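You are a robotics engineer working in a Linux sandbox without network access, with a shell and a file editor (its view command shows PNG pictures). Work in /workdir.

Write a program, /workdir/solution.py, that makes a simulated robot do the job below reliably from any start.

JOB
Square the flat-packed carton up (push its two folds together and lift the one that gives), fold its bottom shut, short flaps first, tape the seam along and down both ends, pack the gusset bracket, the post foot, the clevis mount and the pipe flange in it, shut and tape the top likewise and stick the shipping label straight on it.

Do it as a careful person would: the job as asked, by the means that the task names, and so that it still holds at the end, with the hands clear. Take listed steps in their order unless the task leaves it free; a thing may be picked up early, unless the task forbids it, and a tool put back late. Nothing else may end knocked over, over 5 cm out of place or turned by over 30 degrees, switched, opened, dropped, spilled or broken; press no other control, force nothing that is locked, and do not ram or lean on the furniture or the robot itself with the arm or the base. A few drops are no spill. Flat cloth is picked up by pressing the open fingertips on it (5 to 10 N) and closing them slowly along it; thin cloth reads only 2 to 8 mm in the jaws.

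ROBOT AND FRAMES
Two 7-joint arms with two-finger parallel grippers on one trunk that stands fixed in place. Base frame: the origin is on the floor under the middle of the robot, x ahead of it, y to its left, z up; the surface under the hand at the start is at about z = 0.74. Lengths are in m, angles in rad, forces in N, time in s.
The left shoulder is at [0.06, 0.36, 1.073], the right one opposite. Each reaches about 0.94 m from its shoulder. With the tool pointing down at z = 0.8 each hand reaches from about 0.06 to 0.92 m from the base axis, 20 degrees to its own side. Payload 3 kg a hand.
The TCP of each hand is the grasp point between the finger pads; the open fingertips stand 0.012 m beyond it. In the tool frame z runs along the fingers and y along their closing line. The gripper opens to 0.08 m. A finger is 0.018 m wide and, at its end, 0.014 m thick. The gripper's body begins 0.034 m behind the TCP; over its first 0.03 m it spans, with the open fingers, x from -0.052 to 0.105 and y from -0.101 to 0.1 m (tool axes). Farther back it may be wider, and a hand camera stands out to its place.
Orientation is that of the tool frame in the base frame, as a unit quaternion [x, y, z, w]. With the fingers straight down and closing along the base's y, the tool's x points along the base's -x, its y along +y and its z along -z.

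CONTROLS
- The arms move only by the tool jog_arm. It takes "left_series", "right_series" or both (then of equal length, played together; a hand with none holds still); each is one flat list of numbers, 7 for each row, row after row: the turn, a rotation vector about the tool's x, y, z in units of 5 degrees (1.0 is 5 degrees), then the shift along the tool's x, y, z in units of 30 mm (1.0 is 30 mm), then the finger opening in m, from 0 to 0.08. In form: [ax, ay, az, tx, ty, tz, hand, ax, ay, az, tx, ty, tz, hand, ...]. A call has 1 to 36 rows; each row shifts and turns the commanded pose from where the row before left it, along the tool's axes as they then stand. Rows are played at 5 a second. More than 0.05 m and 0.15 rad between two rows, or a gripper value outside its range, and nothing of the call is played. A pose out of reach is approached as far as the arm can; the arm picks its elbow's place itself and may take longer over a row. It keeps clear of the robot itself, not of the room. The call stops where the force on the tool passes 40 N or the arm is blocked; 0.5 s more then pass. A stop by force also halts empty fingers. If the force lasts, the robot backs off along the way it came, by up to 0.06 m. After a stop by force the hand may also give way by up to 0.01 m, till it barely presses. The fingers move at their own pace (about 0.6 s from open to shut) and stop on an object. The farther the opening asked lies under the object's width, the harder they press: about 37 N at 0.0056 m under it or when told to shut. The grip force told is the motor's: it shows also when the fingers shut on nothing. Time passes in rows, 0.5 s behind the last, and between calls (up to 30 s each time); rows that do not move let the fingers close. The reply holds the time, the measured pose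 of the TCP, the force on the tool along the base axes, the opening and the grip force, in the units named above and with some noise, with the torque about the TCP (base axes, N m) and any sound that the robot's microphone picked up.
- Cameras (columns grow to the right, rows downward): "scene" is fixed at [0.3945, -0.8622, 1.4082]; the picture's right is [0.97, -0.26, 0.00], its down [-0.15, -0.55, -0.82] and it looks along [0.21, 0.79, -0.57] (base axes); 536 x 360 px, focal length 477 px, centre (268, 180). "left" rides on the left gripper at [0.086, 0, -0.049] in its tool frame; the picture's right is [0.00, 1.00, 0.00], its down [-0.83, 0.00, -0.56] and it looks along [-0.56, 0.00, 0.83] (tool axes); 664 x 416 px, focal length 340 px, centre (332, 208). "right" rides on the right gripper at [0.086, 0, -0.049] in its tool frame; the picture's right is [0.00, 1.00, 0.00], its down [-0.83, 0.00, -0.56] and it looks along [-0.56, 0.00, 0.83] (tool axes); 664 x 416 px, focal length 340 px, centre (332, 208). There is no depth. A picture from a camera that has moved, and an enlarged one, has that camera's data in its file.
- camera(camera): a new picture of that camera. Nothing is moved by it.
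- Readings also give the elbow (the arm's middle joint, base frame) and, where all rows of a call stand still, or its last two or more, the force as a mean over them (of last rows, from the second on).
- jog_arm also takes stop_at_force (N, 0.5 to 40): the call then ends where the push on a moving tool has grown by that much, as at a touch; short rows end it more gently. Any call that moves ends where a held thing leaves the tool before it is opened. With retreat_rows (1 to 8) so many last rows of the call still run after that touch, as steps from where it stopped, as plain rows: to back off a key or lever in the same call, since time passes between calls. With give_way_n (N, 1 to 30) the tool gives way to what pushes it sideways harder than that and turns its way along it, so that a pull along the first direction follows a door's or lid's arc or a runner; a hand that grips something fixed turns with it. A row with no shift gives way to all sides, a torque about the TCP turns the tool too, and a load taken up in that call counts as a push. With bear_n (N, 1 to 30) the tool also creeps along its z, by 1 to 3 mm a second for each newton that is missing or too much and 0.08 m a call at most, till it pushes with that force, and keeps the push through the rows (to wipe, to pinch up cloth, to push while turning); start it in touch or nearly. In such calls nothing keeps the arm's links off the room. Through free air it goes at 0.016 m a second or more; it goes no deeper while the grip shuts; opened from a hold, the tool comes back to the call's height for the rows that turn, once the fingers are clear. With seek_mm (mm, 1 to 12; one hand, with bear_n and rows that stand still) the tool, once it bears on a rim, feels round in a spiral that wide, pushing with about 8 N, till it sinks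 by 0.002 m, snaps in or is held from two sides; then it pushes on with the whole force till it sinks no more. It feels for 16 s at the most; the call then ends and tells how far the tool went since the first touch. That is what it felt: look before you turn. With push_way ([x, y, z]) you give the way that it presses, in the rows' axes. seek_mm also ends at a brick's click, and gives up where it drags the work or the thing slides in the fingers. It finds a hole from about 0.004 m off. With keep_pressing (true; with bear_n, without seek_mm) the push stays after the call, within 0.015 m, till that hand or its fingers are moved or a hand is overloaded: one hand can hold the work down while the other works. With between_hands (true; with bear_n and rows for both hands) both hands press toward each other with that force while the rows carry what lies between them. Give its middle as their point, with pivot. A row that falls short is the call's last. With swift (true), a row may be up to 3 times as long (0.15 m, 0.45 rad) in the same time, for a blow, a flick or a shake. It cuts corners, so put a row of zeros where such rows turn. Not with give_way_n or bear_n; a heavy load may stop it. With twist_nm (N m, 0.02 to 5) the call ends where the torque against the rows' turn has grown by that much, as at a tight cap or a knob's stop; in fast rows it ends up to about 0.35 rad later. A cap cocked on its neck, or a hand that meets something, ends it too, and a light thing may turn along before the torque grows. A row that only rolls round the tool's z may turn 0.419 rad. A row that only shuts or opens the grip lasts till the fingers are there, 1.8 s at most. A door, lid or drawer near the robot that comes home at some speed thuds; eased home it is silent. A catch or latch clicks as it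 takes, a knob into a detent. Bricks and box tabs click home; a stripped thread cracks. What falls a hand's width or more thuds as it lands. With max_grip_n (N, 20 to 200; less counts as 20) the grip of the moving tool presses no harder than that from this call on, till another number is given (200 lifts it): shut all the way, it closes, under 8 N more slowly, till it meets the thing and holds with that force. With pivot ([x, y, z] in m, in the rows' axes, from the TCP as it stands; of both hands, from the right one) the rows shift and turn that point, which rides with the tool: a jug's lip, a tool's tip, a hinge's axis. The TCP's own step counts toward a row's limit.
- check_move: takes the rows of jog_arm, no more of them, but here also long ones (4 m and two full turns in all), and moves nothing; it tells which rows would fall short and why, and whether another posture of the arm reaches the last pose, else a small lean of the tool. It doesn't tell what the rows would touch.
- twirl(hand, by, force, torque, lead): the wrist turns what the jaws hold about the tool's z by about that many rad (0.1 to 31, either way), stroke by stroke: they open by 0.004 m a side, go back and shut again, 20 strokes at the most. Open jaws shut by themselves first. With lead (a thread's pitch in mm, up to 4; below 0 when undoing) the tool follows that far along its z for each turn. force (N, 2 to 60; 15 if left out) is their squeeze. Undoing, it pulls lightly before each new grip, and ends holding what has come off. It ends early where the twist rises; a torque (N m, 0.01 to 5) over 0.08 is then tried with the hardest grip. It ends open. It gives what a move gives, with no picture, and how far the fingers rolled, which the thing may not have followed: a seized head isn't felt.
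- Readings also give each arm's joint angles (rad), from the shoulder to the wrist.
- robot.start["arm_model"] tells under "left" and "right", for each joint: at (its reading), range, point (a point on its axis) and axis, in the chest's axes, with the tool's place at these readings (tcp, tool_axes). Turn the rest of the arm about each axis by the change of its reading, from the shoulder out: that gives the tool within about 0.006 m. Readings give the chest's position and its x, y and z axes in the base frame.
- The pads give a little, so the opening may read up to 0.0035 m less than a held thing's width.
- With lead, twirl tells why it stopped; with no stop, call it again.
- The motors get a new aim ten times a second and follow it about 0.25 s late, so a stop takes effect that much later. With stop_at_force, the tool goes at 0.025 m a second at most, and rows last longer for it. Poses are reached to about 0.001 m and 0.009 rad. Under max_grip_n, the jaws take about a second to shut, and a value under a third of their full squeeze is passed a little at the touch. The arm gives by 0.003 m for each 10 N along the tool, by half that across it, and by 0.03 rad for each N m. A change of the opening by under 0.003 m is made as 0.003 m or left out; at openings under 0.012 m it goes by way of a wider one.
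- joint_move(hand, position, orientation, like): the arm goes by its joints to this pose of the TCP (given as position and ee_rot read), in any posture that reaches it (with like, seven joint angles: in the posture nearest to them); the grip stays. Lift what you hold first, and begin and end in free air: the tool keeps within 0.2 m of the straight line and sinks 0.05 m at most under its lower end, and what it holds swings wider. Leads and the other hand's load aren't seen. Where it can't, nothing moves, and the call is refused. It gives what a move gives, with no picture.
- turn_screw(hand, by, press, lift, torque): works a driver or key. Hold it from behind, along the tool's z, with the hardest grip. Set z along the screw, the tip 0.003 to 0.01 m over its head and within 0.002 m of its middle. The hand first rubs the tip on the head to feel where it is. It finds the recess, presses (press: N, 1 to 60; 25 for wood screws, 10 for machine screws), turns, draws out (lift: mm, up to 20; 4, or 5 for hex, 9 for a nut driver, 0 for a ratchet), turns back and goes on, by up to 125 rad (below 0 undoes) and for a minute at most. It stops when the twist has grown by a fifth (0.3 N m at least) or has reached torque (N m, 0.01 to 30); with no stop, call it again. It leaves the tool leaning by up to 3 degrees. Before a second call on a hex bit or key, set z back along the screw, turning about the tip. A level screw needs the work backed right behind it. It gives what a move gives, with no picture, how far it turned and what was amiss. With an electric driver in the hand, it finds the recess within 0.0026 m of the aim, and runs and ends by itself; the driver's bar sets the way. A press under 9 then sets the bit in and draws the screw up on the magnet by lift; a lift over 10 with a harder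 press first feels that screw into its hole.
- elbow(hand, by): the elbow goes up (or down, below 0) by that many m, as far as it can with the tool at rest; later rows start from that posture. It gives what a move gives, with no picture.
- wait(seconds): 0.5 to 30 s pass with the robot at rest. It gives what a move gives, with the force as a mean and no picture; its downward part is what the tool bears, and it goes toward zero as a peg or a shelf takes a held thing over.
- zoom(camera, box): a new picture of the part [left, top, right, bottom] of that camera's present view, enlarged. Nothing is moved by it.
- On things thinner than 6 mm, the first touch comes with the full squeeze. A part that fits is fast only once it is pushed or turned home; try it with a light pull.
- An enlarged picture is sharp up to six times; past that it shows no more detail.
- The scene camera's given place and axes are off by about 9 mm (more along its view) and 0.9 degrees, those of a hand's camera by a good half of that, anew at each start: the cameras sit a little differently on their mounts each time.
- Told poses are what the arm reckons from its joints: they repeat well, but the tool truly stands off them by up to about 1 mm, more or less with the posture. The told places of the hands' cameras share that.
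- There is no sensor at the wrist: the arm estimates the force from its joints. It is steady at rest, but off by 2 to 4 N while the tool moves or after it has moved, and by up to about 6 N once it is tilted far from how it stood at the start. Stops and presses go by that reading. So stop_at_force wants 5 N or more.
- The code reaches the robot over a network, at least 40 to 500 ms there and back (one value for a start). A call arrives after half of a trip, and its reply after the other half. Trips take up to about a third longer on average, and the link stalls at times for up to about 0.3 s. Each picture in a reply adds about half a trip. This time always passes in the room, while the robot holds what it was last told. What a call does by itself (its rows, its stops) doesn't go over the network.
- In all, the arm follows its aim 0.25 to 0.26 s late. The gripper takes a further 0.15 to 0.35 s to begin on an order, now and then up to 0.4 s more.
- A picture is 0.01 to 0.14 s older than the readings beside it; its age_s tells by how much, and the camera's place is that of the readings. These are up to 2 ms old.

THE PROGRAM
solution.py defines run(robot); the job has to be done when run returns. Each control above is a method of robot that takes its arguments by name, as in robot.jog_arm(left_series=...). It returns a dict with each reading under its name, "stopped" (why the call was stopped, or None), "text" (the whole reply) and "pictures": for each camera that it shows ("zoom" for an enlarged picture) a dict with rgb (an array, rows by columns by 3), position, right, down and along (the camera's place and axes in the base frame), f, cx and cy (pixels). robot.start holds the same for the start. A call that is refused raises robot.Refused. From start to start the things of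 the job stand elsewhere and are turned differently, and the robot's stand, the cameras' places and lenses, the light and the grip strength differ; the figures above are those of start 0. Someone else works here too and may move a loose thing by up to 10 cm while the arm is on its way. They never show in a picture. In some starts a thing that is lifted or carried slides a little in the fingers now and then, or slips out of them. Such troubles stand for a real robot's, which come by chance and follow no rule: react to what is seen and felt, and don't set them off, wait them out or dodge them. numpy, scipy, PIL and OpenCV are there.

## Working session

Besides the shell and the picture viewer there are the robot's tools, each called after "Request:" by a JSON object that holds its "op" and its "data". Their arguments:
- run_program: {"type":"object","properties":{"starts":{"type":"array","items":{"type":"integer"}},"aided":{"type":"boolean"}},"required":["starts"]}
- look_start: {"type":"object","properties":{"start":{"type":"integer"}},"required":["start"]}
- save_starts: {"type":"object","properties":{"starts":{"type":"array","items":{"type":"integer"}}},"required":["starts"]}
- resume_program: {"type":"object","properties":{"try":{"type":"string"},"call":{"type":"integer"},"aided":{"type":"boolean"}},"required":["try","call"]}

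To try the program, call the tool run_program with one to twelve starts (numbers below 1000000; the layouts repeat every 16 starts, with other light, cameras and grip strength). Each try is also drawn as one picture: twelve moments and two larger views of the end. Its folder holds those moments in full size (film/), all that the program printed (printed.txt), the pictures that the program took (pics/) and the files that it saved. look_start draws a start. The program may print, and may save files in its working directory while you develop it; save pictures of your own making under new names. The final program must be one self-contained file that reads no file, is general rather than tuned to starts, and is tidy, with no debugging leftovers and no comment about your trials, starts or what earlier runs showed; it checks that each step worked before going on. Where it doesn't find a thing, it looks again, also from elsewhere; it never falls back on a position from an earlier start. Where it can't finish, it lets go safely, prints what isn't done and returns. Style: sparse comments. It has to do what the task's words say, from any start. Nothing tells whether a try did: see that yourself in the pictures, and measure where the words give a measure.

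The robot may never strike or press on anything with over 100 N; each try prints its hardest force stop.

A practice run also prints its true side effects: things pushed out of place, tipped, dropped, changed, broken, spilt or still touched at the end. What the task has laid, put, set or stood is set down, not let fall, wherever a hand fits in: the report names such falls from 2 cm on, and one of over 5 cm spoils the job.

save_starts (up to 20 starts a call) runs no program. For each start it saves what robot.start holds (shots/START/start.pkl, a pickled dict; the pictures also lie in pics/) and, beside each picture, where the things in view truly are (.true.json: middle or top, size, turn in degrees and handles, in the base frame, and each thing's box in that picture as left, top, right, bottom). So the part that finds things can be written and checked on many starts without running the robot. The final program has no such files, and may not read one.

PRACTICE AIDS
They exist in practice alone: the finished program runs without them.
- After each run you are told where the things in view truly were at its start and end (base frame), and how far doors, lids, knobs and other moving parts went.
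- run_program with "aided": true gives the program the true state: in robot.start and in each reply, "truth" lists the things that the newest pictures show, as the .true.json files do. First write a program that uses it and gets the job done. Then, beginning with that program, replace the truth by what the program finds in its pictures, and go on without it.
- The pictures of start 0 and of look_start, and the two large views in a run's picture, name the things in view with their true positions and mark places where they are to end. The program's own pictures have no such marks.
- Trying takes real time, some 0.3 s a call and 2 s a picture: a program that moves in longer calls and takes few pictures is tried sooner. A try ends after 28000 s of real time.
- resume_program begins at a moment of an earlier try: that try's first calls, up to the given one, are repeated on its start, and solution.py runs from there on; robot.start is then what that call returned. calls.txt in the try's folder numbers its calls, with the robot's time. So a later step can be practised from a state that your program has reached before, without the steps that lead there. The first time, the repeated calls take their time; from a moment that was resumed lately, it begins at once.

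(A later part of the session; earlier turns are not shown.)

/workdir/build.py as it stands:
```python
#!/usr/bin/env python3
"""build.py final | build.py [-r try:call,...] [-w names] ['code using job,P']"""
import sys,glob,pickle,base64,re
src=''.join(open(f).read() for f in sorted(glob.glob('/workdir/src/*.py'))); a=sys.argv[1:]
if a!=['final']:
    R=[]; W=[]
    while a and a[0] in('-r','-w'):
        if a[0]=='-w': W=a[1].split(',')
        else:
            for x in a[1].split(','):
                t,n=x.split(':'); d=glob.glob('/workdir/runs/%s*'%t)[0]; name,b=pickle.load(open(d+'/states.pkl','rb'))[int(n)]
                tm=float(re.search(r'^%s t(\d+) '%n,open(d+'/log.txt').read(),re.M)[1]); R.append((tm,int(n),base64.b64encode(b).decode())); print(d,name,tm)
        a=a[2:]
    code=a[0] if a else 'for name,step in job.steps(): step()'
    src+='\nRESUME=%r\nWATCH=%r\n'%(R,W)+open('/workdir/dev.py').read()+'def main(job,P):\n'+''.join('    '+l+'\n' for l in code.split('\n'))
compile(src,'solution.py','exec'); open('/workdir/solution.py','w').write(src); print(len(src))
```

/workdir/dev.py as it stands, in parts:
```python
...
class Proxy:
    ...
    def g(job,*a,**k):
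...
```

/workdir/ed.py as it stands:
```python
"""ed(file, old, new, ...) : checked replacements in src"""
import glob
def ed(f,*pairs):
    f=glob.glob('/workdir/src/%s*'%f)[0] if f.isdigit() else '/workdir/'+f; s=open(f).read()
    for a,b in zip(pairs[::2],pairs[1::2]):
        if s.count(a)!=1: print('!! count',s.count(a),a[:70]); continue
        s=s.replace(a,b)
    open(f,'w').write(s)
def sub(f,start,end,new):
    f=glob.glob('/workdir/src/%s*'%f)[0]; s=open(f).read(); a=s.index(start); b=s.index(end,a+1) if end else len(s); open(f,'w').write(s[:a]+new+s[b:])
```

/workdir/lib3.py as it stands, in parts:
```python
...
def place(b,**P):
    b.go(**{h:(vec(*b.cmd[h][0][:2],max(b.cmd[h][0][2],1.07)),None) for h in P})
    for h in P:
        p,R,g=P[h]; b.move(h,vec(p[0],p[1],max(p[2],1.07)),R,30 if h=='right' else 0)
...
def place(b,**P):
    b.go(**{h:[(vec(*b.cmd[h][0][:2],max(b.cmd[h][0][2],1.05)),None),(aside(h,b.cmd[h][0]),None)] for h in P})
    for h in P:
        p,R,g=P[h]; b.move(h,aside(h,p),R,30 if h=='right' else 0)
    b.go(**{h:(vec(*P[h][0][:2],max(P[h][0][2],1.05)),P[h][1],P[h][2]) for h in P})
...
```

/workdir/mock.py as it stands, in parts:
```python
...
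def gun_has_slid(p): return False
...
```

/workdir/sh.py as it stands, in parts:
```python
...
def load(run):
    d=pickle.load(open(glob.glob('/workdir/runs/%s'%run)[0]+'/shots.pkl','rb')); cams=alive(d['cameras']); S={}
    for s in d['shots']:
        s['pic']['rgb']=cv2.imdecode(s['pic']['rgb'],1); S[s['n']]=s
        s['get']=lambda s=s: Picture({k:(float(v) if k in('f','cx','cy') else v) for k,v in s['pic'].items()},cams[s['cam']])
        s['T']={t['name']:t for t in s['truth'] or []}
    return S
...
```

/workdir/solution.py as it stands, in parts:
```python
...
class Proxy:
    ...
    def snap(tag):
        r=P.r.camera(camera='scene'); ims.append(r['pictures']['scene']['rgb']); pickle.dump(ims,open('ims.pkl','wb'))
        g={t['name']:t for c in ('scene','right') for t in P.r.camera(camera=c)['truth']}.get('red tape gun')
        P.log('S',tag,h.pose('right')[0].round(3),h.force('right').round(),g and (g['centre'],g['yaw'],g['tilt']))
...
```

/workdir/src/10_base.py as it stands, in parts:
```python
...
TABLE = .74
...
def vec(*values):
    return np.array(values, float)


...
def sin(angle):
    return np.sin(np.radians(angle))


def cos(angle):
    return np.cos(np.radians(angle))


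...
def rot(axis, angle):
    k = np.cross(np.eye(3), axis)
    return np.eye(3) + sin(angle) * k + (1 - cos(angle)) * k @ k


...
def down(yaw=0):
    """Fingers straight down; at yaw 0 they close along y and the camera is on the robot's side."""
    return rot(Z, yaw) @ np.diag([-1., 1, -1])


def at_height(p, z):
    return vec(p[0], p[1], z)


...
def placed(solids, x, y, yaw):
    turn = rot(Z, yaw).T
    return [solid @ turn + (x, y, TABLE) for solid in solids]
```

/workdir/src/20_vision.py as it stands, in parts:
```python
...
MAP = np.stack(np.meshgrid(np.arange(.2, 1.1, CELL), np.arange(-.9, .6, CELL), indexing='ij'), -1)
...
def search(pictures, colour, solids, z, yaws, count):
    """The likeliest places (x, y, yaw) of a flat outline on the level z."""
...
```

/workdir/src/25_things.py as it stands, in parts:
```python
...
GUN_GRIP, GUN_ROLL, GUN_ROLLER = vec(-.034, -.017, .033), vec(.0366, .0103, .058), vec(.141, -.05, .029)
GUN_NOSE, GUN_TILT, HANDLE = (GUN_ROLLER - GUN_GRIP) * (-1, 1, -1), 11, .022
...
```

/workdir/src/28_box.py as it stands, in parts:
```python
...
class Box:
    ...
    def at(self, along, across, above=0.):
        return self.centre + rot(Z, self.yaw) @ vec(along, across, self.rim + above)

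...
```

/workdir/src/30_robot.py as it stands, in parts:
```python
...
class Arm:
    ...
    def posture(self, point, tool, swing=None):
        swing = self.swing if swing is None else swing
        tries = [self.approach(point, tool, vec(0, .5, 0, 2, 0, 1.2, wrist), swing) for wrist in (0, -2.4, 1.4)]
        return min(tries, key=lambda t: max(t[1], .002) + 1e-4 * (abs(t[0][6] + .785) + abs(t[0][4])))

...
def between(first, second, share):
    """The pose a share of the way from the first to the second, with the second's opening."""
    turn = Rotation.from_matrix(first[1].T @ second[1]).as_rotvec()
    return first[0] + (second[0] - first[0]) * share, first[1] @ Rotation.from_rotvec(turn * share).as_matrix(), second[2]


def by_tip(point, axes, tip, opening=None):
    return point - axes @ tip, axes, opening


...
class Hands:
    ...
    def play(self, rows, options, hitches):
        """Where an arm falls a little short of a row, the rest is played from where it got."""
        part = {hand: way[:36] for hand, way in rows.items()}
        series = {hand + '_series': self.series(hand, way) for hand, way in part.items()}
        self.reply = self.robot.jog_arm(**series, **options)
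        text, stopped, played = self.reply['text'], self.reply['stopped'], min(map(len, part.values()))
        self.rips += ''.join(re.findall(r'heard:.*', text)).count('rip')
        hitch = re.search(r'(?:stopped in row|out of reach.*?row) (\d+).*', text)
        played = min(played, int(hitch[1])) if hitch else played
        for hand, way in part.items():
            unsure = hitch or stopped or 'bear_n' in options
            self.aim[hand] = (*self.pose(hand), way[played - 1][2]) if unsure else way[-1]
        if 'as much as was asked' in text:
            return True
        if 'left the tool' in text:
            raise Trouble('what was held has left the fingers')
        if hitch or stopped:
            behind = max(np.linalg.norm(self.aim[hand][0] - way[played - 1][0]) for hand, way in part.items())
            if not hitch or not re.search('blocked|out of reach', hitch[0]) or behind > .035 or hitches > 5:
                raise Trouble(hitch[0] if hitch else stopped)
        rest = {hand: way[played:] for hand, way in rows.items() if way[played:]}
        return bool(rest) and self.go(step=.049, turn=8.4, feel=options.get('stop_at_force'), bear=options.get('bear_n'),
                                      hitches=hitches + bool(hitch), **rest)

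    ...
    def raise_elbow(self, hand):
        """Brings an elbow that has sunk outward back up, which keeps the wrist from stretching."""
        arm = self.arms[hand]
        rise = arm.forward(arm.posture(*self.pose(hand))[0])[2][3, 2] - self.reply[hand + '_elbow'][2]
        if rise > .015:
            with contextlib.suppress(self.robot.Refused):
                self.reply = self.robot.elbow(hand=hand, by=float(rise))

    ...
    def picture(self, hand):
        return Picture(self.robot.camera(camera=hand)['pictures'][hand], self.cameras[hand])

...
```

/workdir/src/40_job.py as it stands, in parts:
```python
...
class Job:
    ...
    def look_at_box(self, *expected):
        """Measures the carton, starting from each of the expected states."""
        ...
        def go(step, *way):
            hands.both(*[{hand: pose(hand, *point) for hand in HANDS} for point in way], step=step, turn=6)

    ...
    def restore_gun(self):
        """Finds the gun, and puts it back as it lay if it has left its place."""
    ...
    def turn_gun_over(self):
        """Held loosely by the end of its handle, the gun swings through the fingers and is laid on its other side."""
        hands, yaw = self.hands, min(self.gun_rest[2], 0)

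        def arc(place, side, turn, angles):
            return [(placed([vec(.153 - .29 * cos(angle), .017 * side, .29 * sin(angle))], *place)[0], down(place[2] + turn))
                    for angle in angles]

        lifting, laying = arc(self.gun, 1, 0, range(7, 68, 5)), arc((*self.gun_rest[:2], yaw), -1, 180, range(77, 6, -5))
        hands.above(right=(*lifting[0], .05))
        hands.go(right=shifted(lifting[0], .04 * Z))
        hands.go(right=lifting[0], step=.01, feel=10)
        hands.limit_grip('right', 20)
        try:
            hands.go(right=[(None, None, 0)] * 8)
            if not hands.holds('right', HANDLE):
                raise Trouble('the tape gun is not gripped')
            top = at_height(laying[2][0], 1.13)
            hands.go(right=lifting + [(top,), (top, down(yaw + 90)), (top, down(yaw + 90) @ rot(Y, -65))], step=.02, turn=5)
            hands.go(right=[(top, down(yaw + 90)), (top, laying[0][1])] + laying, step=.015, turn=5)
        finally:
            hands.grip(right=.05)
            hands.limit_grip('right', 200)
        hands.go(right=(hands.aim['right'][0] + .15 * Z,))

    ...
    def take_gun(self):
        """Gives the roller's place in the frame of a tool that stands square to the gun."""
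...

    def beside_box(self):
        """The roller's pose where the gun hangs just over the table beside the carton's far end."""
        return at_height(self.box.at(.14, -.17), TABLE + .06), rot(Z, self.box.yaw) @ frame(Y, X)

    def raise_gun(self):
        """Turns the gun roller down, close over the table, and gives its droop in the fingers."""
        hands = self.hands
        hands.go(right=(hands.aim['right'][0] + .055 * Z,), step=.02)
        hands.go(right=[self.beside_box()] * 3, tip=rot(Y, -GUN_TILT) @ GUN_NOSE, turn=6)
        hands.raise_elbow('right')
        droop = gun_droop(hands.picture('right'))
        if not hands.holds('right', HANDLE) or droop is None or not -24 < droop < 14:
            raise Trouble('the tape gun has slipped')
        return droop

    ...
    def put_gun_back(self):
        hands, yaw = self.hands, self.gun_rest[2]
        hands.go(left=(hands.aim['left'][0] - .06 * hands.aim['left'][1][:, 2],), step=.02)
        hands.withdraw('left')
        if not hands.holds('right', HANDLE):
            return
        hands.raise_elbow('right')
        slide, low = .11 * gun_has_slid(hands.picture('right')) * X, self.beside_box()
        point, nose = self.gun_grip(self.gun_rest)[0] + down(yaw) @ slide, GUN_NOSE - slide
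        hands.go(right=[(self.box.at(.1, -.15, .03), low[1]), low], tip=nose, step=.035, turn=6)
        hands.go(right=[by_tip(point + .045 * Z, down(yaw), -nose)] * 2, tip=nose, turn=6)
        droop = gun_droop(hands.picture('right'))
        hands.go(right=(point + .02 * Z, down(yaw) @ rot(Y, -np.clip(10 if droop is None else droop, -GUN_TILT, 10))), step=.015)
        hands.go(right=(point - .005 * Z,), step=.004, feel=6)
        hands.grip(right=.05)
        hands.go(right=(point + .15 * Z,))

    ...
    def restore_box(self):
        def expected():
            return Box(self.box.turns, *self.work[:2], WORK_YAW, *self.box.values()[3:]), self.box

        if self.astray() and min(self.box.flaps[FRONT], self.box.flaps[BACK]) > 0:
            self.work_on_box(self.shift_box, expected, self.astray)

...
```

View /workdir/runs/086_start49/film.png

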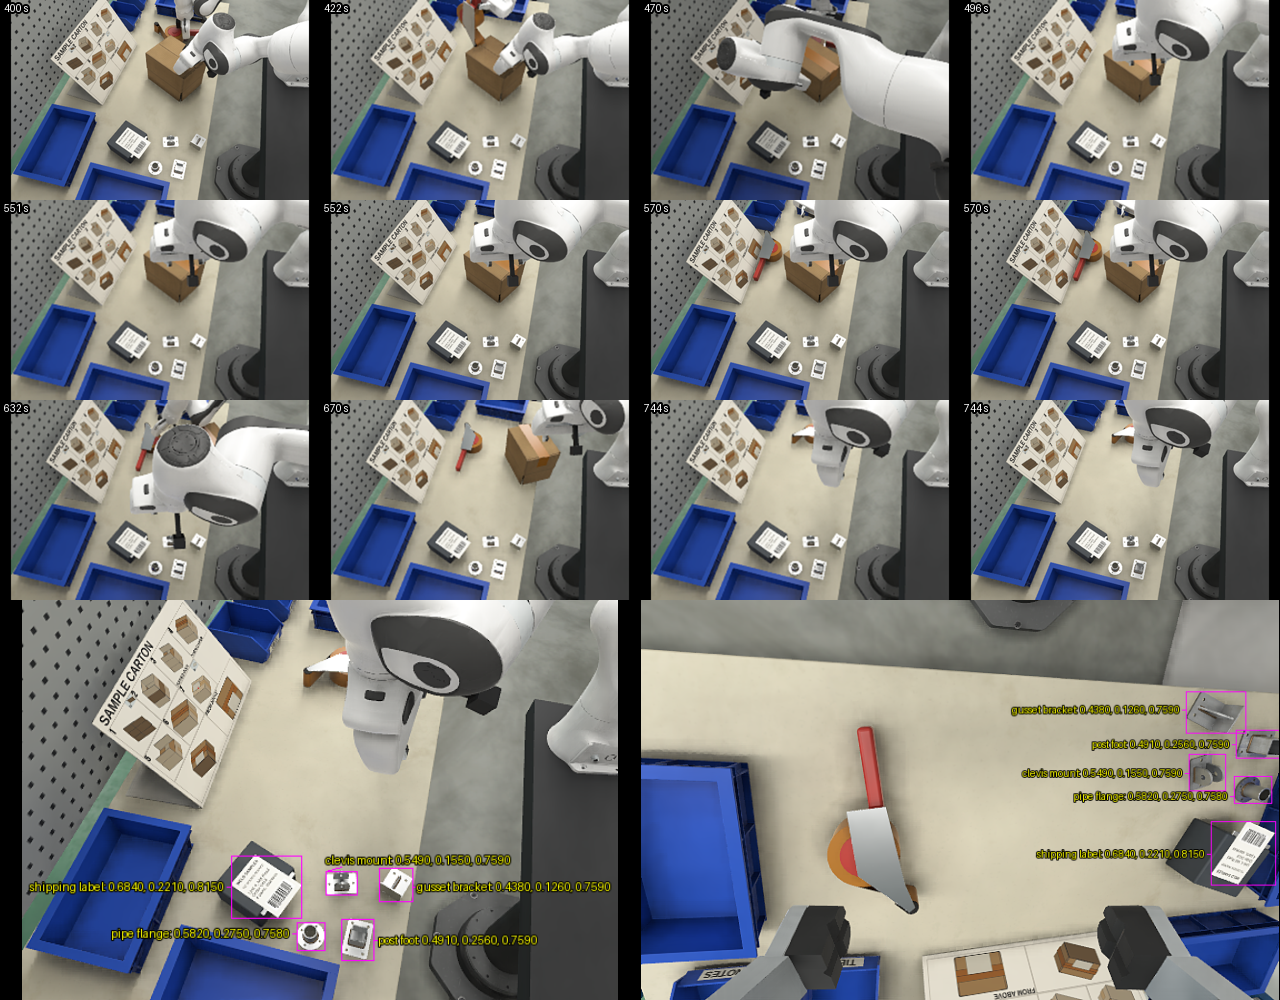

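```bash
cd /workdir; cat runs/0[5-8]*/log.txt | grep -o "blocked.*" | sed 's/[0-9]\+/N/g' | sort | uniq -c | sort -rn | head; python3 - <<'E'
exec(open('ed.py').read())
sub('40','    def beside_box(self):','        hands.raise_elbow(\'right\')\n        droop = gun_droop','''    def turning_way(self):
        """The roller's poses, close over the table, as the gun is rolled on to its edge and then stood on end by the carton."""
        start, end = placed([GUN_ROLLER], *self.gun_rest)[0], self.box.at(.14, -.17)
        return [(at_height(start + (end - start) * share, TABLE + .06),
                 rot(Z, np.interp(share, (0, .6), (self.gun_rest[2], self.box.yaw))) @ rot(Y, pitch) @ rot(X, roll) @ down())
                for share, roll, pitch in ((.3, 45, 3), (.6, 80, 22), (1, 90, 90))]

    def raise_gun(self):
        """Turns the gun roller down and gives its droop in the fingers."""
        hands, way = self.hands, self.turning_way()
        hands.go(right=(hands.aim['right'][0] + .055 * Z,), step=.02)
        hands.go(right=way + way[-1:] * 2, tip=rot(Y, -GUN_TILT) @ GUN_NOSE, turn=6)
''')
ed('40','''        slide, low = .11 * gun_has_slid(hands.picture('right')) * X, self.beside_box()
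''','''        slide, way = .11 * gun_has_slid(hands.picture('right')) * X, self.turning_way()[::-1]
''','''        hands.go(right=[(self.box.at(.1, -.15, .03), low[1]), low], tip=nose, step=.035, turn=6)
        hands.go(right=[by_tip(point + .045 * Z, down(yaw), -nose)] * 2, tip=nose, turn=6)
''','''        hands.go(right=[(self.box.at(.1, -.15, .03), way[0][1]), way[0]], tip=nose, step=.035, turn=6)
        hands.go(right=way[1:] + [by_tip(point + .045 * Z, down(yaw), -nose)] * 2, tip=nose, turn=6)
''')
ed('30','''            if not hitch or not re.search('blocked|out of reach', hitch[0]) or behind > .035 or hitches > 5:''',
'''            if not hitch or not re.search('blocked|out of reach', hitch[0]) or 'outside' in hitch[0] or behind > .035 or hitches > 5:''')
E
cat mock.py | head -70
```

```text
     10 blocked (forearm on something outside)
      2 blocked; the commanded pose is now the measured one
      1 blocked
"""offline reach/clearance check: mock.py [layouts]"""
import sys,glob,pickle,os
os.environ['OMP_NUM_THREADS']='1'
sys.path.insert(0,'/workdir'); from sv import survey
for f in sorted(glob.glob('/workdir/src/*.py')): exec(open(f).read().replace('if give > .6 * depth:','shift[:]=0\n                if 1:').replace('if hands.rips > rips','if 1').replace('if 4 < load < 15','if 1'))
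cv2.setNumThreads(1); np.set_printoptions(suppress=True,linewidth=200)
GUN=[GUN_HANDLE,cylinder(.0366,.0103,.054,(0,.058)),block((-.045,.04),(-.035,.03),(0,.01)),np.vstack([cylinder(.141,-.05,.012,(0,.058)),block([.05],(-.045,.04),(0,.058))])]
FOOT=[.82,.86,1.01,.92,.88,.83,.97,.99,.97,.84,.89,.82,.82,.80,.77,.82]
START=pickle.load(open('/workdir/shots/0/start.pkl','rb'))
def scene(i):
    f='/workdir/tmp/scene%d.pkl'%i
    if not os.path.exists(f):
        S,t=survey(i); cams={'l':Camera(),'r':Camera()}; P={k:Picture(v,cams[k[-1]]) for k,v in S.items() if k[-1]!='s'}
        A=[P[k] for k in P if k[:-2] in('over','c0','c1')]; c=find_flat_carton([P['over:l'],P['over:r']],0)
        c,q=fit(lying_carton,c,[.02,.02,5],A,Picture.card,(14,10,6,4,3,3),list(cams.values())); L=[P[k] for k in ('over:l','side:l') if k in P]
        pickle.dump(dict(lying=c,edge=find_edge(A),crates=find_crates(A+L)&(MAP[...,0]>find_edge(A)),gun=find_gun([P['over:r'],P['c0:r']]),label=find_label(L),parts={n:vec(*t[n]['centre'][:2],t[n]['yaw']*(PARTS[n].period>0)) for n in PARTS}),open(f,'wb'))
    return pickle.load(open(f,'rb'))
def segs(arm,q):
    x,R,P,A=arm.forward(q); fl=x-R[:,2]*.103
    return dict(upper=(P[1],P[3],.075),fore=(P[3],P[5],.075),wr=(P[5],P[6],.06),l7=(P[6],fl,.055),hand=(x-R[:,2]*.07-R[:,1]*.07,x-R[:,2]*.07+R[:,1]*.07,.032),cam=(x-R[:,2]*.06,x-R[:,2]*.06+R[:,0]*.09,.02))
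TT=np.linspace(0,1,12)[:,None]
class Fake:
    Refused=ValueError
    def __init__(s,i):
        s.start=START; s.i=i; s.q={h:vec(*START[h+'_joint angles']) for h in HANDS}; s.g=dict(left=.08,right=.08); s.log={}; s.t=0; s.sw=dict(left=0,right=25); s.gun=None
    def bind(s,job): s.job=job; s.cmd={h:job.hands.pose(h) for h in HANDS}
    def note(s,what,v,lim):
        f=sys._getframe()
        while f and not (f.f_code.co_name in vars(Job) and f.f_code.co_name not in('attempt','seek','handle')): f=f.f_back
        j=s.job; k=(f.f_code.co_name if f else 'end')+('%d'%j.box.turns if j.box else ''),what
        if v<lim: s.log[k]=min(v,s.log.get(k,(9,))[0]),f.f_lineno if f and v<s.log.get(k,(9,))[0] else s.log.get(k,(0,0))[1]
    def check(s,hs):
        j=s.job; S={h:segs(j.hands.arms[h],s.q[h]) for h in HANDS}; pts={h:{k:(a+(b-a)*TT,r) for k,(a,b,r) in S[h].items()} for h in HANDS}
        s.note('arms',min(np.linalg.norm(a[:,None]-b[None],axis=2).min()-r-u for k,(a,r) in pts['left'].items() for m,(b,u) in pts['right'].items() if not(k in('hand','cam') and m in('hand','cam'))),.04)
        s.note('hands',min(np.linalg.norm(a[:,None]-b[None],axis=2).min()-r-u for k,(a,r) in pts['left'].items() for m,(b,u) in pts['right'].items() if k in('hand','cam') and m in('hand','cam')),.005)
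        for h in hs:
            p,R=s.cmd[h]; arm=j.hands.arms[h]; P=hand_points(s.g[h])@R.T+p
            P=np.vstack([P,(block((-.033,.033),(-.1,0,.1),[-.1])@R.T+p),(block([.105],(-.022,.022),[-.08])@R.T+p)]+[a+d*r for k,(a,r) in pts[h].items() if k in('fore','wr','l7') for d in(-Z,X,unit(X-Z))])
            if h=='right' and s.gun is not None: P=np.vstack([P,s.gun@R.T+p])
            for name,H in s.H.items():
                if name=='gun' and s.near_gun and h=='right': continue
                d=P[:,2]-H[cell(P)]; d=d[H[cell(P)]>TABLE+.005]
                if len(d): s.note(h[0]+'-'+name,d.min(),.004)
            m=(abs(P[:,1]+.25)<.25)&(P[:,2]<1.02)
            if m.any(): s.note(h[0]+'-poster',((FOOT[s.i]+(P[m,2]-.74)*.75-P[m,0])*.8).min(),.015)
            s.note(h[0]+'-j%d'%(abs(s.q[h][:,None]-arm.limits).min(1).argmin()+1),abs(s.q[h][:,None]-arm.limits).min()/10,.008); s.note(h[0]+'-straight',(s.q[h][3]-.35)/10,.02)
            if h=='left': s.note('elbow',.42-S[h]['upper'][1][1],0)
    def reply(s):
        r=dict(stopped=None,text='')
        for h in HANDS: r.update({h+'_position':s.cmd[h][0],h+'_ee_rot':Rotation.from_matrix(s.cmd[h][1]).as_quat(),h+'_force':[0,0,0],h+'_joint angles':s.q[h],h+'_opening':s.g[h],h+'_finger_force':float(os.environ.get('GRIP',21))})
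        return r
    def solve(s,h):
        arm=s.job.hands.arms[h]; q=s.q[h]; s.q[h],e=arm.approach(*s.cmd[h],q,s.sw[h])
        if e>.001:
            for sw in (s.sw[h],s.sw[h]+25):
                if e>.001: s.q[h],e=min((s.q[h],e),arm.posture(*s.cmd[h],sw),key=lambda r:r[1])
        s.note(h[0]+'-miss',-e,-.001)
    def jog_arm(s,**k):
        rows={h:np.reshape(k[h+'_series'],(-1,7)) for h in HANDS if h+'_series' in k}; n=len(next(iter(rows.values()))); s.t+=n*.2+.8
        for i in range(n):
            for h,r in rows.items():
                r=r[i]; assert np.linalg.norm(r[3:6])*.03<.05 and np.linalg.norm(r[:3])*5<8.59 and 0<=r[6]<=.08,r
                p,R=s.cmd[h]; s.cmd[h]=p+R@r[3:6]*.03,R@Rotation.from_rotvec(np.radians(r[:3]*5)).as_matrix(); s.g[h]=r[6]; s.solve(h)
            if i%2==0 or i==n-1: s.check(rows)
        return s.reply()
    def joint_move(s,hand,position,orientation,like):
        s.cmd[hand]=vec(*position),Rotation.from_quat(orientation).as_matrix(); s.q[hand]=vec(*like); s.sw[hand]=30 if sys._getframe(2).f_code.co_name=='take_label' else s.job.hands.arms[hand].swing; s.solve(hand); s.check([hand]); s.t+=4; return s.reply()
Hands.force=lambda *a:vec(0,0,0)
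Hands.holds=lambda *a:True; Hands.picture=lambda *a:None
def gun_droop(p): return -6.
```

```bash
cd /workdir; (python3 mock.py 0 1 2 3 4 5 6 7 > tmp/m0.txt 2>&1 &  python3 mock.py 8 9 10 11 12 13 14 15 > tmp/m1.txt 2>&1; wait); cat tmp/m0.txt tmp/m1.txt | cut -c1-330 | head -60; sed -n 70,120p mock.py | cut -c1-220
```

```text
0 t930 work[ 0.6  -0.18] moved clev(0.46 0.05)>(0.45 0.08) guss(0.48 -0.09)>(0.46 0.27)
   set_down l-crate 1, turn_gun_over0 r-gun -22, TROUBLE the tape gun is not in its place 0
1 t873 work[ 0.6  -0.16] moved 
   turn_gun_over0 r-gun -22, TROUBLE the tape gun is not in its place 0
2 t948 work[ 0.63 -0.15] moved post(0.64 0.14)>(0.64 0.14) clev(0.77 0.07)>(0.77 0.08) guss(0.66 0.04)>(0.59 0.21)
   turn_gun_over0 r-gun -22, turn_gun_over0 r-miss -59, TROUBLE the tape gun is not in its place 0
3 t952 work[ 0.6  -0.18] moved post(0.53 0.08)>(0.55 0.09) clev(0.70 0.04)>(0.69 0.08) guss(0.56 -0.01)>(0.63 0.14)
   close_on l-feeder -13, set_down l-feeder -5, turn_gun_over0 r-gun -22, turn_gun_over0 r-miss -26, TROUBLE the tape gun is not in its place 0
4 t928 work[ 0.6  -0.18] moved guss(0.53 0.03)>(0.55 0.18) clev(0.63 -0.03)>(0.49 0.24)
   close_on l-feeder 0, turn_gun_over0 r-gun -22, TROUBLE the tape gun is not in its place 0
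5 t927 work[ 0.6  -0.18] moved clev(0.68 0.21)>(0.50 0.14) guss(0.49 0.01)>(0.44 0.20)
   close_on l-crate 2, close_on l-feeder -13, turn_gun_over0 r-gun -22, TROUBLE the tape gun is not in its place 0
6 t927 work[ 0.6  -0.18] moved clev(0.68 -0.03)>(0.61 0.09) guss(0.57 -0.10)>(0.57 0.22)
   close_on l-feeder 2, turn_gun_over0 r-gun -22, turn_gun_over0 r-miss -15, TROUBLE the tape gun is not in its place 0
7 t926 work[ 0.63 -0.15] moved guss(0.59 0.07)>(0.59 0.27) clev(0.72 0.07)>(0.60 0.34)
   set_down l-crate 1, turn_gun_over0 r-gun -22, turn_gun_over0 r-miss -59, TROUBLE the tape gun is not in its place 0
8 t919 work[ 0.6  -0.18] moved guss(0.57 0.01)>(0.54 0.06) clev(0.67 -0.03)>(0.76 0.14)
   unfold r-gun -12, turn_gun_over0 r-gun -22, TROUBLE the tape gun is not in its place 0
9 t926 work[ 0.6  -0.18] moved clev(0.64 0.04)>(0.65 0.09) guss(0.53 0.01)>(0.51 0.04)
   close_on l-feeder 2, set_down l-feeder -5, turn_gun_over0 r-gun -22, turn_gun_over0 r-miss -43, TROUBLE the tape gun is not in its place 0
10 t925 work[ 0.6  -0.18] moved guss(0.52 0.03)>(0.50 0.04) clev(0.64 0.02)>(0.58 0.09)
   turn_gun_over0 r-gun -22, TROUBLE the tape gun is not in its place 0
11 t925 work[ 0.6  -0.18] moved guss(0.64 0.06)>(0.65 0.10) pipe(0.54 0.02)>(0.52 0.06)
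   turn_gun_over0 r-gun -22, TROUBLE the tape gun is not in its place 0
12 t891 work[ 0.6  -0.14] moved guss(0.54 0.11)>(0.53 0.15)
   turn_gun_over0 r-gun -22, TROUBLE the tape gun is not in its place 0
13 t924 work[ 0.6  -0.18] moved guss(0.52 0.06)>(0.45 0.09) clev(0.64 0.05)>(0.61 0.10)
   close_on l-feeder 0, turn_gun_over0 r-gun -22, TROUBLE the tape gun is not in its place 0
14 t925 work[ 0.6  -0.18] moved guss(0.39 0.06)>(0.40 0.09) clev(0.52 0.04)>(0.48 0.09)
   turn_gun_over0 r-gun -22, TROUBLE the tape gun is not in its place 0
15 t928 work[ 0.6  -0.18] moved clev(0.57 0.08)>(0.51 0.22) guss(0.49 0.03)>(0.44 0.27)
   close_on l-feeder 2, set_down l-crate -6, turn_gun_over0 r-gun -22, TROUBLE the tape gun is not in its place 0
def gun_droop(p): return -6.
def gun_has_slid(p): return False
Hands.raise_elbow=lambda *a:None
def refit(solids,place,*a): return place,1.*(solids is not LABEL)
class Mock(Job):
    def maps(s,without=None):
        none=s.crates&False; s.hands.robot.H=dict(crate=relief(s.crates,[]),feeder=relief(none,placed(FEEDER,*s.label)),gun=relief(none,placed(GUN,*s.gun)),parts=relief(none,[x for n,p in s.parts.items() if n!=without fo
    def survey(s):
        s.__dict__.update(scene(s.hands.robot.i)); s.maps(); s.hands.robot.near_gun=False; s.gun_rest=s.gun; s.lying=vec(*s.lying,2); s.hands.withdraw(); s.plan_places(); s.moved=[]
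    def seek(s,what,find,views,pictures=()):
        s.hands.withdraw(views[0][0]); s.hands.view(*views[0]); return (s.gun,0) if 'gun' in what else s.label
    def handle(s,action,name): s.maps(name); a=s.parts[name].copy(); action(name); s.maps(); s.moved+=[(name[:4],a.round(2),s.parts[name].round(2))] if name in s.parts and apart(a,s.parts[name])>0 else []
    def look_at_lying(s,e): s.side_views(flat_middle(e)); s.lying=e
    def look_at_box(s,*e): s.side_views(at_height(e[0].centre,e[0].middle)); s.box=e[0]; s.hands.safe=1 if s.box.turns==2 else SAFE
    def follow_box(s,*p): pass
    def metal_inside(s): s.hands.view('left',s.box.at(0,0,.27),s.box.at(0,0),s.box.yaw-90); return .1*(4-len(s.parts))
    def stick_label(s): s.take_label(); s.lay_label(); s.look_at_box(s.box)
    def work_on_box(s,action,expected,fault,times=3): action(); s.look_at_box(*expected())
    def take_gun(s):
        r=s.hands.robot; r.near_gun=True; x=Job.take_gun(s); p,R=r.cmd['right']; r.gun=(np.vstack(placed(GUN,*s.gun))-p)@R; return x
    def put_gun_back(s,*a): Job.put_gun_back(s,*a); s.hands.robot.gun=None; s.hands.robot.near_gun=False
    def attempt(s,action,*a,**k): return action(*a)
def one(i):
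    r=Fake(i); j=Mock(r); r.bind(j)
    try:
        for n,f in j.steps(): f()
    except Trouble as t: r.log[('TROUBLE',str(t))]=0,0
    return '%d t%d work%s moved %s\n   '%(i,r.t,j.work[:2].round(2),' '.join('%s(%.2f %.2f)>(%.2f %.2f)'%(m[0],*m[1][:2],*m[2][:2]) for m in j.moved))+', '.join('%s %s %d'%(*k,v[0]*1000) for k,v in r.log.items() if not r
SKIP=os.environ.get('SKIP','take_label. l-feeder|fold_long_flaps. arms|lay_label2 arms|straight|-j[0-9]')
if __name__=='__main__':
    from multiprocessing import Pool
    for x in Pool(2).imap(one,[int(a) for a in sys.argv[1:]] or range(16)): print(x,flush=True)
```

```bash
cd /workdir; sed -i "s/return (s.gun,0) if/return (s.gun,'plate') if/" mock.py; sed -i "s/'%d t%d work%s moved %s\\\\n   '%(i,r.t,j.work\[:2\].round(2),.*for m in j.moved))+/'%d t%d '%(i,r.t)+/" mock.py; SKIP='take_label|fold_long|lay_label|close_on|set_down' python3 mock.py 2>&1 | cut -c1-260
```

```text
0 t998 quarter_turn1 l-feeder -7
1 t946 unfold l-j6 4, stand_up r-j4 7
2 t1012 stand_up r-j1 6
3 t1019 unfold l-j7 3
4 t995 
5 t993 unfold l-j7 2, unfold l-j6 7, stand_up r-j4 7
6 t992 unfold l-j7 3, quarter_turn1 l-feeder 1
7 t993 stand_up r-j1 4
8 t993 unfold r-gun -12
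9 t990 raise_gun0 r-crate -56, put_gun_back0 r-crate -65, raise_gun2 r-crate -56, put_gun_back2 r-crate -65
10 t992 
11 t988 take_gun0 r-crate 1, put_gun_back0 r-crate -1, take_gun2 r-crate 1, run_tape2 r-poster 14, run_tape2 r-j4 7, put_gun_back2 r-crate -1
12 t964 draw r-j1 5, unfold l-j6 0, stand_up r-j4 6
13 t992 unfold l-j6 6, stand_up r-j4 6, run_tape2 r-poster 7
14 t992 unfold l-j7 2, unfold l-j6 7, stand_up r-j4 7, run_tape0 r-poster 3, run_tape2 r-poster -9, run_tape2 r-j4 6
15 t995 unfold l-j6 1, stand_up r-j4 5
```

```bash
cd /workdir; python3 - <<'E'
import pickle,numpy as np
exec(open('sh.py').read())
for i in range(16):
    d=pickle.load(open('tmp/scene%d.pkl'%i,'rb')); g=d['gun']; c=MAP[d['crates']&(MAP[...,1]<-.3)&(MAP[...,1]>-.75)]
    c=c[c[:,0]<d['edge']+.36] if len(c) else c
    ahead=max(d['edge']+.085,.605); wy=max(-.18,g[1]+.3,ahead-.785)
    print(i,round(d['edge'],2),g.round(2),'work',round(ahead,2),round(wy,2),'crate',len(c) and (c[:,0].min().round(2),c[:,0].max().round(2),c[:,1].max().round(3)), 'gap',len(c) and (g[1]-c[:,1].max()).round(3))
E
```

```text
0 0.4 [ 0.61 -0.57  4.  ] work 0.6 -0.18 crate (np.float64(0.54), np.float64(0.76), np.float64(-0.717)) gap 0.147
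1 0.4 [ 0.64 -0.46 12.  ] work 0.6 -0.16 crate (np.float64(0.54), np.float64(0.75), np.float64(-0.618)) gap 0.159
2 0.55 [ 0.82 -0.53 -8.  ] work 0.63 -0.15 crate (np.float64(0.69), np.float64(0.9), np.float64(-0.675)) gap 0.144
3 0.5 [ 0.72 -0.57  4.  ] work 0.6 -0.18 crate (np.float64(0.64), np.float64(0.86), np.float64(-0.72)) gap 0.147
4 0.45 [ 0.67 -0.57  4.  ] work 0.6 -0.18 crate (np.float64(0.59), np.float64(0.81), np.float64(-0.717)) gap 0.147
5 0.4 [ 0.61 -0.52  4.  ] work 0.6 -0.18 crate (np.float64(0.54), np.float64(0.76), np.float64(-0.672)) gap 0.15
6 0.5 [  0.75  -0.57 -16.  ] work 0.6 -0.18 crate (np.float64(0.64), np.float64(0.86), np.float64(-0.723)) gap 0.15
7 0.55 [ 0.77 -0.57  4.  ] work 0.63 -0.15 crate (np.float64(0.69), np.float64(0.91), np.float64(-0.723)) gap 0.153
8 0.5 [ 0.69 -0.55 20.  ] work 0.6 -0.18 crate (np.float64(0.64), np.float64(0.85), np.float64(-0.72)) gap 0.174
9 0.45 [ 0.76 -0.59 -8.  ] work 0.6 -0.18 crate (np.float64(0.59), np.float64(0.81), np.float64(-0.693)) gap 0.099
10 0.45 [ 0.67 -0.57  4.  ] work 0.6 -0.18 crate (np.float64(0.59), np.float64(0.8), np.float64(-0.72)) gap 0.147
11 0.45 [ 0.67 -0.61 -8.  ] work 0.6 -0.18 crate (np.float64(0.59), np.float64(0.81), np.float64(-0.723)) gap 0.114
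12 0.35 [ 0.56 -0.44 16.  ] work 0.6 -0.14 crate (np.float64(0.35), np.float64(0.71), np.float64(-0.573)) gap 0.135
13 0.4 [ 0.66 -0.52  0.  ] work 0.6 -0.18 crate (np.float64(0.54), np.float64(0.76), np.float64(-0.669)) gap 0.153
14 0.35 [ 0.57 -0.52  4.  ] work 0.6 -0.18 crate (np.float64(0.36), np.float64(0.71), np.float64(-0.618)) gap 0.096
15 0.4 [ 0.62 -0.49 -8.  ] work 0.6 -0.18 crate (np.float64(0.54), np.float64(0.76), np.float64(-0.669)) gap 0.18
```

```bash
cd /workdir; python3 - <<'E'
exec(open('ed.py').read())
ed('40','((.3, 45, 3), (.6, 80, 22), (1, 90, 90))','((.2, 10, 0), (.5, 45, 3), (.75, 80, 22), (1, 90, 90))','np.interp(share, (0, .6), (self.gun_rest[2]','np.interp(share, (.2, .75), (self.gun_rest[2]')
E
SKIP='take_label|fold_long|lay_label|close_on|set_down|unfold|stand_up' python3 mock.py 2 7 9 11 14 12 2>&1 | cut -c1-260
```

```text
2 t1013 
7 t994 
9 t991 raise_gun0 r-crate -56, put_gun_back0 r-crate -65, raise_gun2 r-crate -56, put_gun_back2 r-crate -65
11 t989 take_gun0 r-crate 1, put_gun_back0 r-crate -1, take_gun2 r-crate 1, run_tape2 r-poster 14, run_tape2 r-j4 7, put_gun_back2 r-crate -1
14 t992 run_tape0 r-poster 3, run_tape2 r-poster -9, run_tape2 r-j4 6
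12 t965 draw r-j1 5
```

```bash
cd /workdir; python3 - <<'E'
import pickle,numpy as np
exec(open('sh.py').read())
START=pickle.load(open('/workdir/shots/0/start.pkl','rb')); arm=Arm(START['arm_model']['right'],START['chest position'],25)
for i in (2,3,7,9,0,12):
    g=pickle.load(open('tmp/scene%d.pkl'%i,'rb'))['gun']; yaw=min(g[2],0)
    def arc(place, side, turn, angles):
        return [(placed([vec(.153 - .29 * cos(angle), .017 * side, .29 * sin(angle))], *place)[0], down(place[2] + turn)) for angle in angles]
    lifting, laying = arc(g, 1, 0, range(7, 68, 5)), arc((*g[:2], yaw), -1, 180, range(77, 6, -5))
    top = at_height(laying[2][0], 1.13)
    m=lambda ps:[int(arm.posture(*p)[1]*1000) for p in ps]
    print(i,m(lifting[::3]),m([(top,down(g[2])),(top,down(yaw+90)),(top,down(yaw+90)@rot(Y,-65)),(top,laying[0][1])]),m(laying[::2]))
E
```

```text
2 [0, 0, 0, 0, 15] [45, 44, 54, 45] [59, 17, 0, 0, 0, 0, 0, 0]
3 [0, 0, 0, 0, 0] [0, 0, 26, 0] [0, 0, 0, 0, 0, 0, 0, 0]
7 [0, 0, 0, 0, 0] [17, 17, 59, 17] [30, 0, 0, 0, 0, 0, 0, 0]
9 [0, 0, 0, 0, 0] [18, 18, 44, 18] [31, 0, 0, 0, 0, 0, 0, 0]
0 [0, 0, 0, 0, 0] [0, 0, 0, 0] [0, 0, 0, 0, 0, 0, 0, 0]
12 [0, 0, 0, 0, 0] [0, 0, 0, 0] [0, 0, 0, 0, 0, 0, 0, 0]
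```

```bash
cd /workdir; python3 - <<'E'
exec(open('ed.py').read())
ed('40','''        lifting, laying = arc(self.gun, 1, 0, range(7, 68, 5)), arc((*self.gun_rest[:2], yaw), -1, 180, range(77, 6, -5))
''','''        lifting = arc(self.gun, 1, 0, range(7, 68, 5))
        laying = arc((min(self.gun_rest[0], .69), self.gun_rest[1], yaw), -1, 180, range(77, 6, -5))
''')
s=open('tmp/t.txt').read()
a=s.index("for share")
s=s[:a]+'''for k in (2,3):
    job.restore_gun(); job.restore_box(); snap('restored'); job.take_gun(); tip=rot(Y,-GUN_TILT)@GUN_NOSE; way=job.turning_way()[:k]
    h.go(right=(h.aim['right'][0]+.055*Z,),step=.02)
    try: h.go(right=way+[(None,None,0)]+[(None,None,.05)]*3,tip=tip,turn=6)
    except Trouble: pass
    h.go(right=[(None,None,.05)]*8); snap('drop %s'%k); job.look_at_box(job.box)
job.restore_gun(); job.restore_box(); snap('restored')
'''
open('tmp/t.txt','w').write(s)
E
./build.py -r 079_start49:217 -w restore_gun,turn_gun_over "$(cat tmp/t.txt)"
```

```text
/workdir/runs/079_start49 raise_gun 402.0
112762
```

Request:
{"op": "resume_program", "data": {"try": "079_start49", "call": 217, "aided": true}}

```text
start 49: the program ran to its end; ended at 747 s after 217 calls; force stops 1, the hardest at 40 N; side effects: none; picture: runs/087_start49/film.png
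truly, at the start (base frame, m): flat-packed carton middle [0.672, -0.034, 0.742], turned -107.0 degrees; gusset bracket middle [0.438, 0.126, 0.759], turned -109.0 degrees; flat-packed carton inside top [0.63, -0.021, 0.818], turned -107.0 degrees; post foot middle [0.491, 0.256, 0.759], turned -90.0 degrees; clevis mount middle [0.549, 0.155, 0.759], turned -163.0 degrees; pipe flange middle [0.582, 0.275, 0.758], turned -107.0 degrees; shipping label middle [0.684, 0.221, 0.815], turned -109.0 degrees; flat-packed carton back bottom flap middle [0.544, -0.152, 0.751], turned to 0.0 degrees (shut 90.0, open 0.0); flat-packed carton back wall middle [0.629, -0.178, 0.751], turned to 178.0 degrees (shut 90.0, open 0.0); flat-packed carton front bottom flap middle [0.587, -0.008, 0.742], turned to 0.0 degrees (shut 90.0, open 0.0); flat-packed carton left bottom flap middle [0.6, 0.019, 0.748], turned to 0.0 degrees (shut 90.0, open 0.0); flat-packed carton left wall middle [0.681, -0.005, 0.748], turned to 2.0 degrees (shut 90.0, open 0.0); flat-packed carton back top flap middle [0.714, -0.203, 0.751], turned to 0.0 degrees (shut 90.0, open 0.0); small crate middle [0.66, 0.43, 0.777], turned 1.0 degrees; label feeder middle [0.708, 0.213, 0.777], turned -109.0 degrees; flat-packed carton front top flap middle [0.757, -0.06, 0.742], turned to 0.0 degrees (shut 90.0, open 0.0)
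truly, at the end (base frame, m): flat-packed carton middle [0.565, -0.23, 0.866], turned -29.0 degrees; gusset bracket middle [0.438, 0.126, 0.759], turned -109.0 degrees; flat-packed carton inside top [0.602, -0.163, 0.911], turned -29.0 degrees; post foot middle [0.491, 0.256, 0.759], turned -90.0 degrees; clevis mount middle [0.549, 0.155, 0.759], turned -163.0 degrees; pipe flange middle [0.582, 0.275, 0.758], turned -107.0 degrees; shipping label middle [0.684, 0.221, 0.815], turned -109.0 degrees; flat-packed carton left bottom flap middle [0.544, -0.132, 0.913], turned to 89.9 degrees (shut 90.0, open 0.0); flat-packed carton back bottom flap middle [0.626, -0.132, 0.917], turned to 90.2 degrees (shut 90.0, open 0.0); flat-packed carton left wall middle [0.511, -0.113, 0.866], turned to 87.4 degrees (shut 90.0, open 0.0); flat-packed carton back wall middle [0.644, -0.098, 0.866], turned to 92.6 degrees (shut 90.0, open 0.0); flat-packed carton front bottom flap middle [0.583, -0.196, 0.917], turned to 90.2 degrees (shut 90.0, open 0.0); flat-packed carton right bottom flap middle [0.666, -0.196, 0.913], turned to 89.9 degrees (shut 90.0, open 0.0); flat-packed carton right wall middle [0.698, -0.215, 0.866], turned to 87.4 degrees (shut 90.0, open 0.0); red tape gun middle [0.637, -0.46, 0.769], turned 10.0 degrees; flat-packed carton left top flap middle [0.51, -0.112, 0.782], turned to -1.2 degrees (shut 90.0, open 0.0)
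truly, parts that move: flat-packed carton back bottom flap turns from 90 (shut) to 0 (open) degrees: 0 at the start, 0 to 90.3 on the way, 90.2 at the end; flat-packed carton back wall turns from 90 (shut) to 0 (open) degrees: 178 at the start, 92.6 to 178 on the way, 92.6 at the end; flat-packed carton front bottom flap turns from 90 (shut) to 0 (open) degrees: 0 at the start, 0 to 90.3 on the way, 90.2 at the end; flat-packed carton left bottom flap turns from 90 (shut) to 0 (open) degrees: 0 at the start, 0 to 90 on the way, 89.9 at the end; flat-packed carton left wall turns from 90 (shut) to 0 (open) degrees: 2 at the start, 2 to 87.4 on the way, 87.4 at the end; flat-packed carton back top flap turns from 90 (shut) to 0 (open) degrees: 0 at the start, -0.3 to 0.9 on the way, -0.2 at the end; flat-packed carton front top flap turns from 90 (shut) to 0 (open) degrees: 0 at the start, 0 to 2.3 on the way, 2 at the end; flat-packed carton right bottom flap turns from 90 (shut) to 0 (open) degrees: 89.7 at the start, 89.7 to 90 on the way, 89.9 at the end
Trying again: what was held has left the fingers
Interrupted: stopped in row 22 (right hand): the force on the tool passed its limit at 40 N (the readings are from after the stop); the commanded pose is now the measured one
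```

```bash
cd /workdir; grep -vE "heard: rip| T " runs/087*/log.txt | cut -c1-130 | head -60
```

```text
217 t402 raise_gun
221 t412  droop -7.6 (array([-35.,  17.,  -1.]), np.float64(-1.6), 0) grip 38.9
221 t412 run_tape
237 t452   > heard: snap
239 t456 put_gun_back
243 t463   > stopped in row 13 (right hand): the held thing left the tool
243 t463 !! put_gun_back what was held has left the fingers
243 t463 put_gun_back
252 t475 look_at_box 0 [ 0.608  -0.1618] [-28  89  90  90  86  85] [0.76] | C[ 0.57  -0.228  0.866] y-27 t90 bB:90 bw:93 fB:90 lB:
252 t475 None
252 t475 S after put back [ 0.66  -0.464  1.152] [-1.  1.  1.] None
252 t475 restore_gun
276 t522 look_at_box 0 [ 0.6076 -0.1628] [-27  89  90  90  85  85] [0.73] | C[ 0.57  -0.228  0.866] y-27 t90 bB:90 bw:93 fB:90 lB:
296 t552 look_at_box 0 [ 0.6079 -0.1619] [-28  89  90  90  85  85] [0.77] | C[ 0.57  -0.228  0.866] y-27 t90 bB:90 bw:93 fB:90 lB:
299 t558 S restored [ 0.57  -0.463  1.033] [ 0. -0.  0.] ([0.639, -0.461, 0.769], 10.0, 0)
299 t558 take_gun
308 t575 S drop 2 [ 0.558 -0.357  0.811] [ 0.  1. -1.] ([0.6, -0.347, 0.769], -23.0, 0)
316 t586 look_at_box 0 [ 0.6076 -0.1622] [-27  89  90  90  85  85] [0.79] | C[ 0.57  -0.228  0.866] y-27 t90 bB:90 bw:93 fB:90 lB:
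316 t586 restore_gun
336 t615 look_at_box 0 [ 0.6079 -0.1621] [-28  89  90  90  85  85] [0.76] | C[ 0.57  -0.228  0.866] y-27 t90 bB:90 bw:93 fB:90 lB:
339 t620 S restored [ 0.571 -0.462  1.033] [ 1. -2.  0.] ([0.634, -0.452, 0.769], 6.0, 0)
339 t620 take_gun
348 t638 S drop 3 [ 0.569 -0.304  0.89 ] [1. 3. 1.] ([0.606, -0.284, 0.769], -39.0, 0)
356 t648 look_at_box 0 [ 0.6209 -0.132 ] [-21  89  90  90  84  85] [0.74] | C[ 0.592 -0.202  0.866] y-20 t90 bB:90 bw:93 fB:90 lB:
356 t648 restore_gun
367 t671   > stopped in row 22 (right hand): passed its limit at 40 N 
367 t671 !! draw stopped in row 22 (right hand): the force on the tool passed its limit at 40 N (the readings are from after the s
375 t679 look_at_box 0 [ 0.6212 -0.1307] [-21  89  90  90  85  85] [0.72] | C[ 0.592 -0.202  0.866] y-20 t90 bB:90 bw:93 fB:90 lB:
395 t709 look_at_box 0 [ 0.6211 -0.1307] [-21  89  90  92  85  85] [0.71] | C[ 0.592 -0.202  0.866] y-20 t90 bB:90 bw:93 fB:90 lB:
398 t714 shift_box
415 t745 look_at_box 0 [ 0.6043 -0.1651] [-29  89  90  92  84  85] [0.73] | C[ 0.565 -0.23   0.866] y-29 t90 bB:90 bw:93 fB:90 lB:
415 t745 S restored [ 0.658 -0.466  1.152] [-0.  0.  0.] ([0.637, -0.46, 0.769], 10.0, 0)
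415 t745 DONE
```

```bash
cd /workdir; python3 - <<'E'
exec(open('ed.py').read())
ed('40','''        hands.go(right=[(self.box.at(.1, -.15, .03), way[0][1]), way[0]], tip=nose, step=.035, turn=6)
        hands.go(right=way[1:] + [by_tip(point + .045 * Z, down(yaw), -nose)] * 2, tip=nose, turn=6)
''','''        way[0] = self.box.at(.12, -.16, .02), between(*way[:2], .6)[1]
        hands.go(right=way + [by_tip(point + .045 * Z, down(yaw), -nose)] * 2, tip=nose, step=.035, turn=6)
''')
exec(open('sh.py').read())
S=load('087*')
for n in S:
    g=S[n]['T'].get('red tape gun')
    if 243<n<300 or 356<n<380: print(n,S[n]['where'][:2],g and (g['centre'],g['yaw'],g['tilt']))
E
SKIP='take_label|fold_long|lay_label|close_on|set_down|unfold|stand_up' python3 mock.py 2 7 11 14 12 0 2>&1 | cut -c1-260
```

```text
248 ['side_view', 'side_views'] None
251 ['side_view', 'side_views'] None
252 ['side_views', 'look_at_box'] None
255 ['seek', 'look_for_gun'] ([0.85, -0.43, 0.784], 139.0, 15)
259 ['seek', 'look_for_gun'] None
272 ['side_view', 'side_views'] ([0.651, -0.485, 0.769], 2.0, 0)
275 ['side_view', 'side_views'] ([0.651, -0.485, 0.769], 2.0, 0)
276 ['side_views', 'look_at_box'] ([0.651, -0.485, 0.769], 2.0, 0)
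279 ['seek', 'look_for_gun'] ([0.651, -0.485, 0.769], 2.0, 0)
292 ['side_view', 'side_views'] ([0.639, -0.461, 0.769], 10.0, 0)
295 ['side_view', 'side_views'] ([0.639, -0.461, 0.769], 10.0, 0)
296 ['side_views', 'look_at_box'] ([0.639, -0.461, 0.769], 10.0, 0)
299 ['seek', 'look_for_gun'] ([0.639, -0.461, 0.769], 10.0, 0)
359 ['seek', 'look_for_gun'] ([0.606, -0.284, 0.769], -39.0, 0)
371 ['side_view', 'side_views'] ([0.63, -0.433, 0.769], -8.0, 0)
374 ['side_view', 'side_views'] ([0.63, -0.433, 0.769], -8.0, 0)
375 ['side_views', 'look_at_box'] ([0.63, -0.433, 0.769], -8.0, 0)
378 ['seek', 'look_for_gun'] ([0.63, -0.433, 0.769], -8.0, 0)
multiprocessing.pool.RemoteTraceback: 
"""
Traceback (most recent call last):
  File "/workdir/mock.py", line 95, in one
    for n,f in j.steps(): f()
                          ~^^
  File "<string>", line 746, in shut_bottom
  File "<string>", line 736, in shut
  File "/workdir/mock.py", line 87, in work_on_box
    def work_on_box(s,action,expected,fault,times=3): action(); s.look_at_box(*expected())
                                                      ~~~~~~^^
  File "<string>", line 720, in shut_and_tape
  File "/workdir/mock.py", line 91, in attempt
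    def attempt(s,action,*a,**k): return action(*a)
                                         ~~~~~~^^^^
  File "/workdir/mock.py", line 90, in put_gun_back
    def put_gun_back(s,*a): Job.put_gun_back(s,*a); s.hands.robot.gun=None; s.hands.robot.near_gun=False
                            ~~~~~~~~~~~~~~~~^^^^^^
  File "<string>", line 702, in put_gun_back
  File "<string>", line 67, in between
IndexError: tuple index out of range
"""

The above exception was the direct cause of the following exception:

Traceback (most recent call last):
  File "/workdir/mock.py", line 101, in <module>
    for x in Pool(2).imap(one,[int(a) for a in sys.argv[1:]] or range(16)): print(x,flush=True)
             ~~~~~~~~~~~~^^^^^^^^^^^^^^^^^^^^^^^^^^^^^^^^^^^^^^^^^^^^^^^^^
IndexError: tuple index out of range
```

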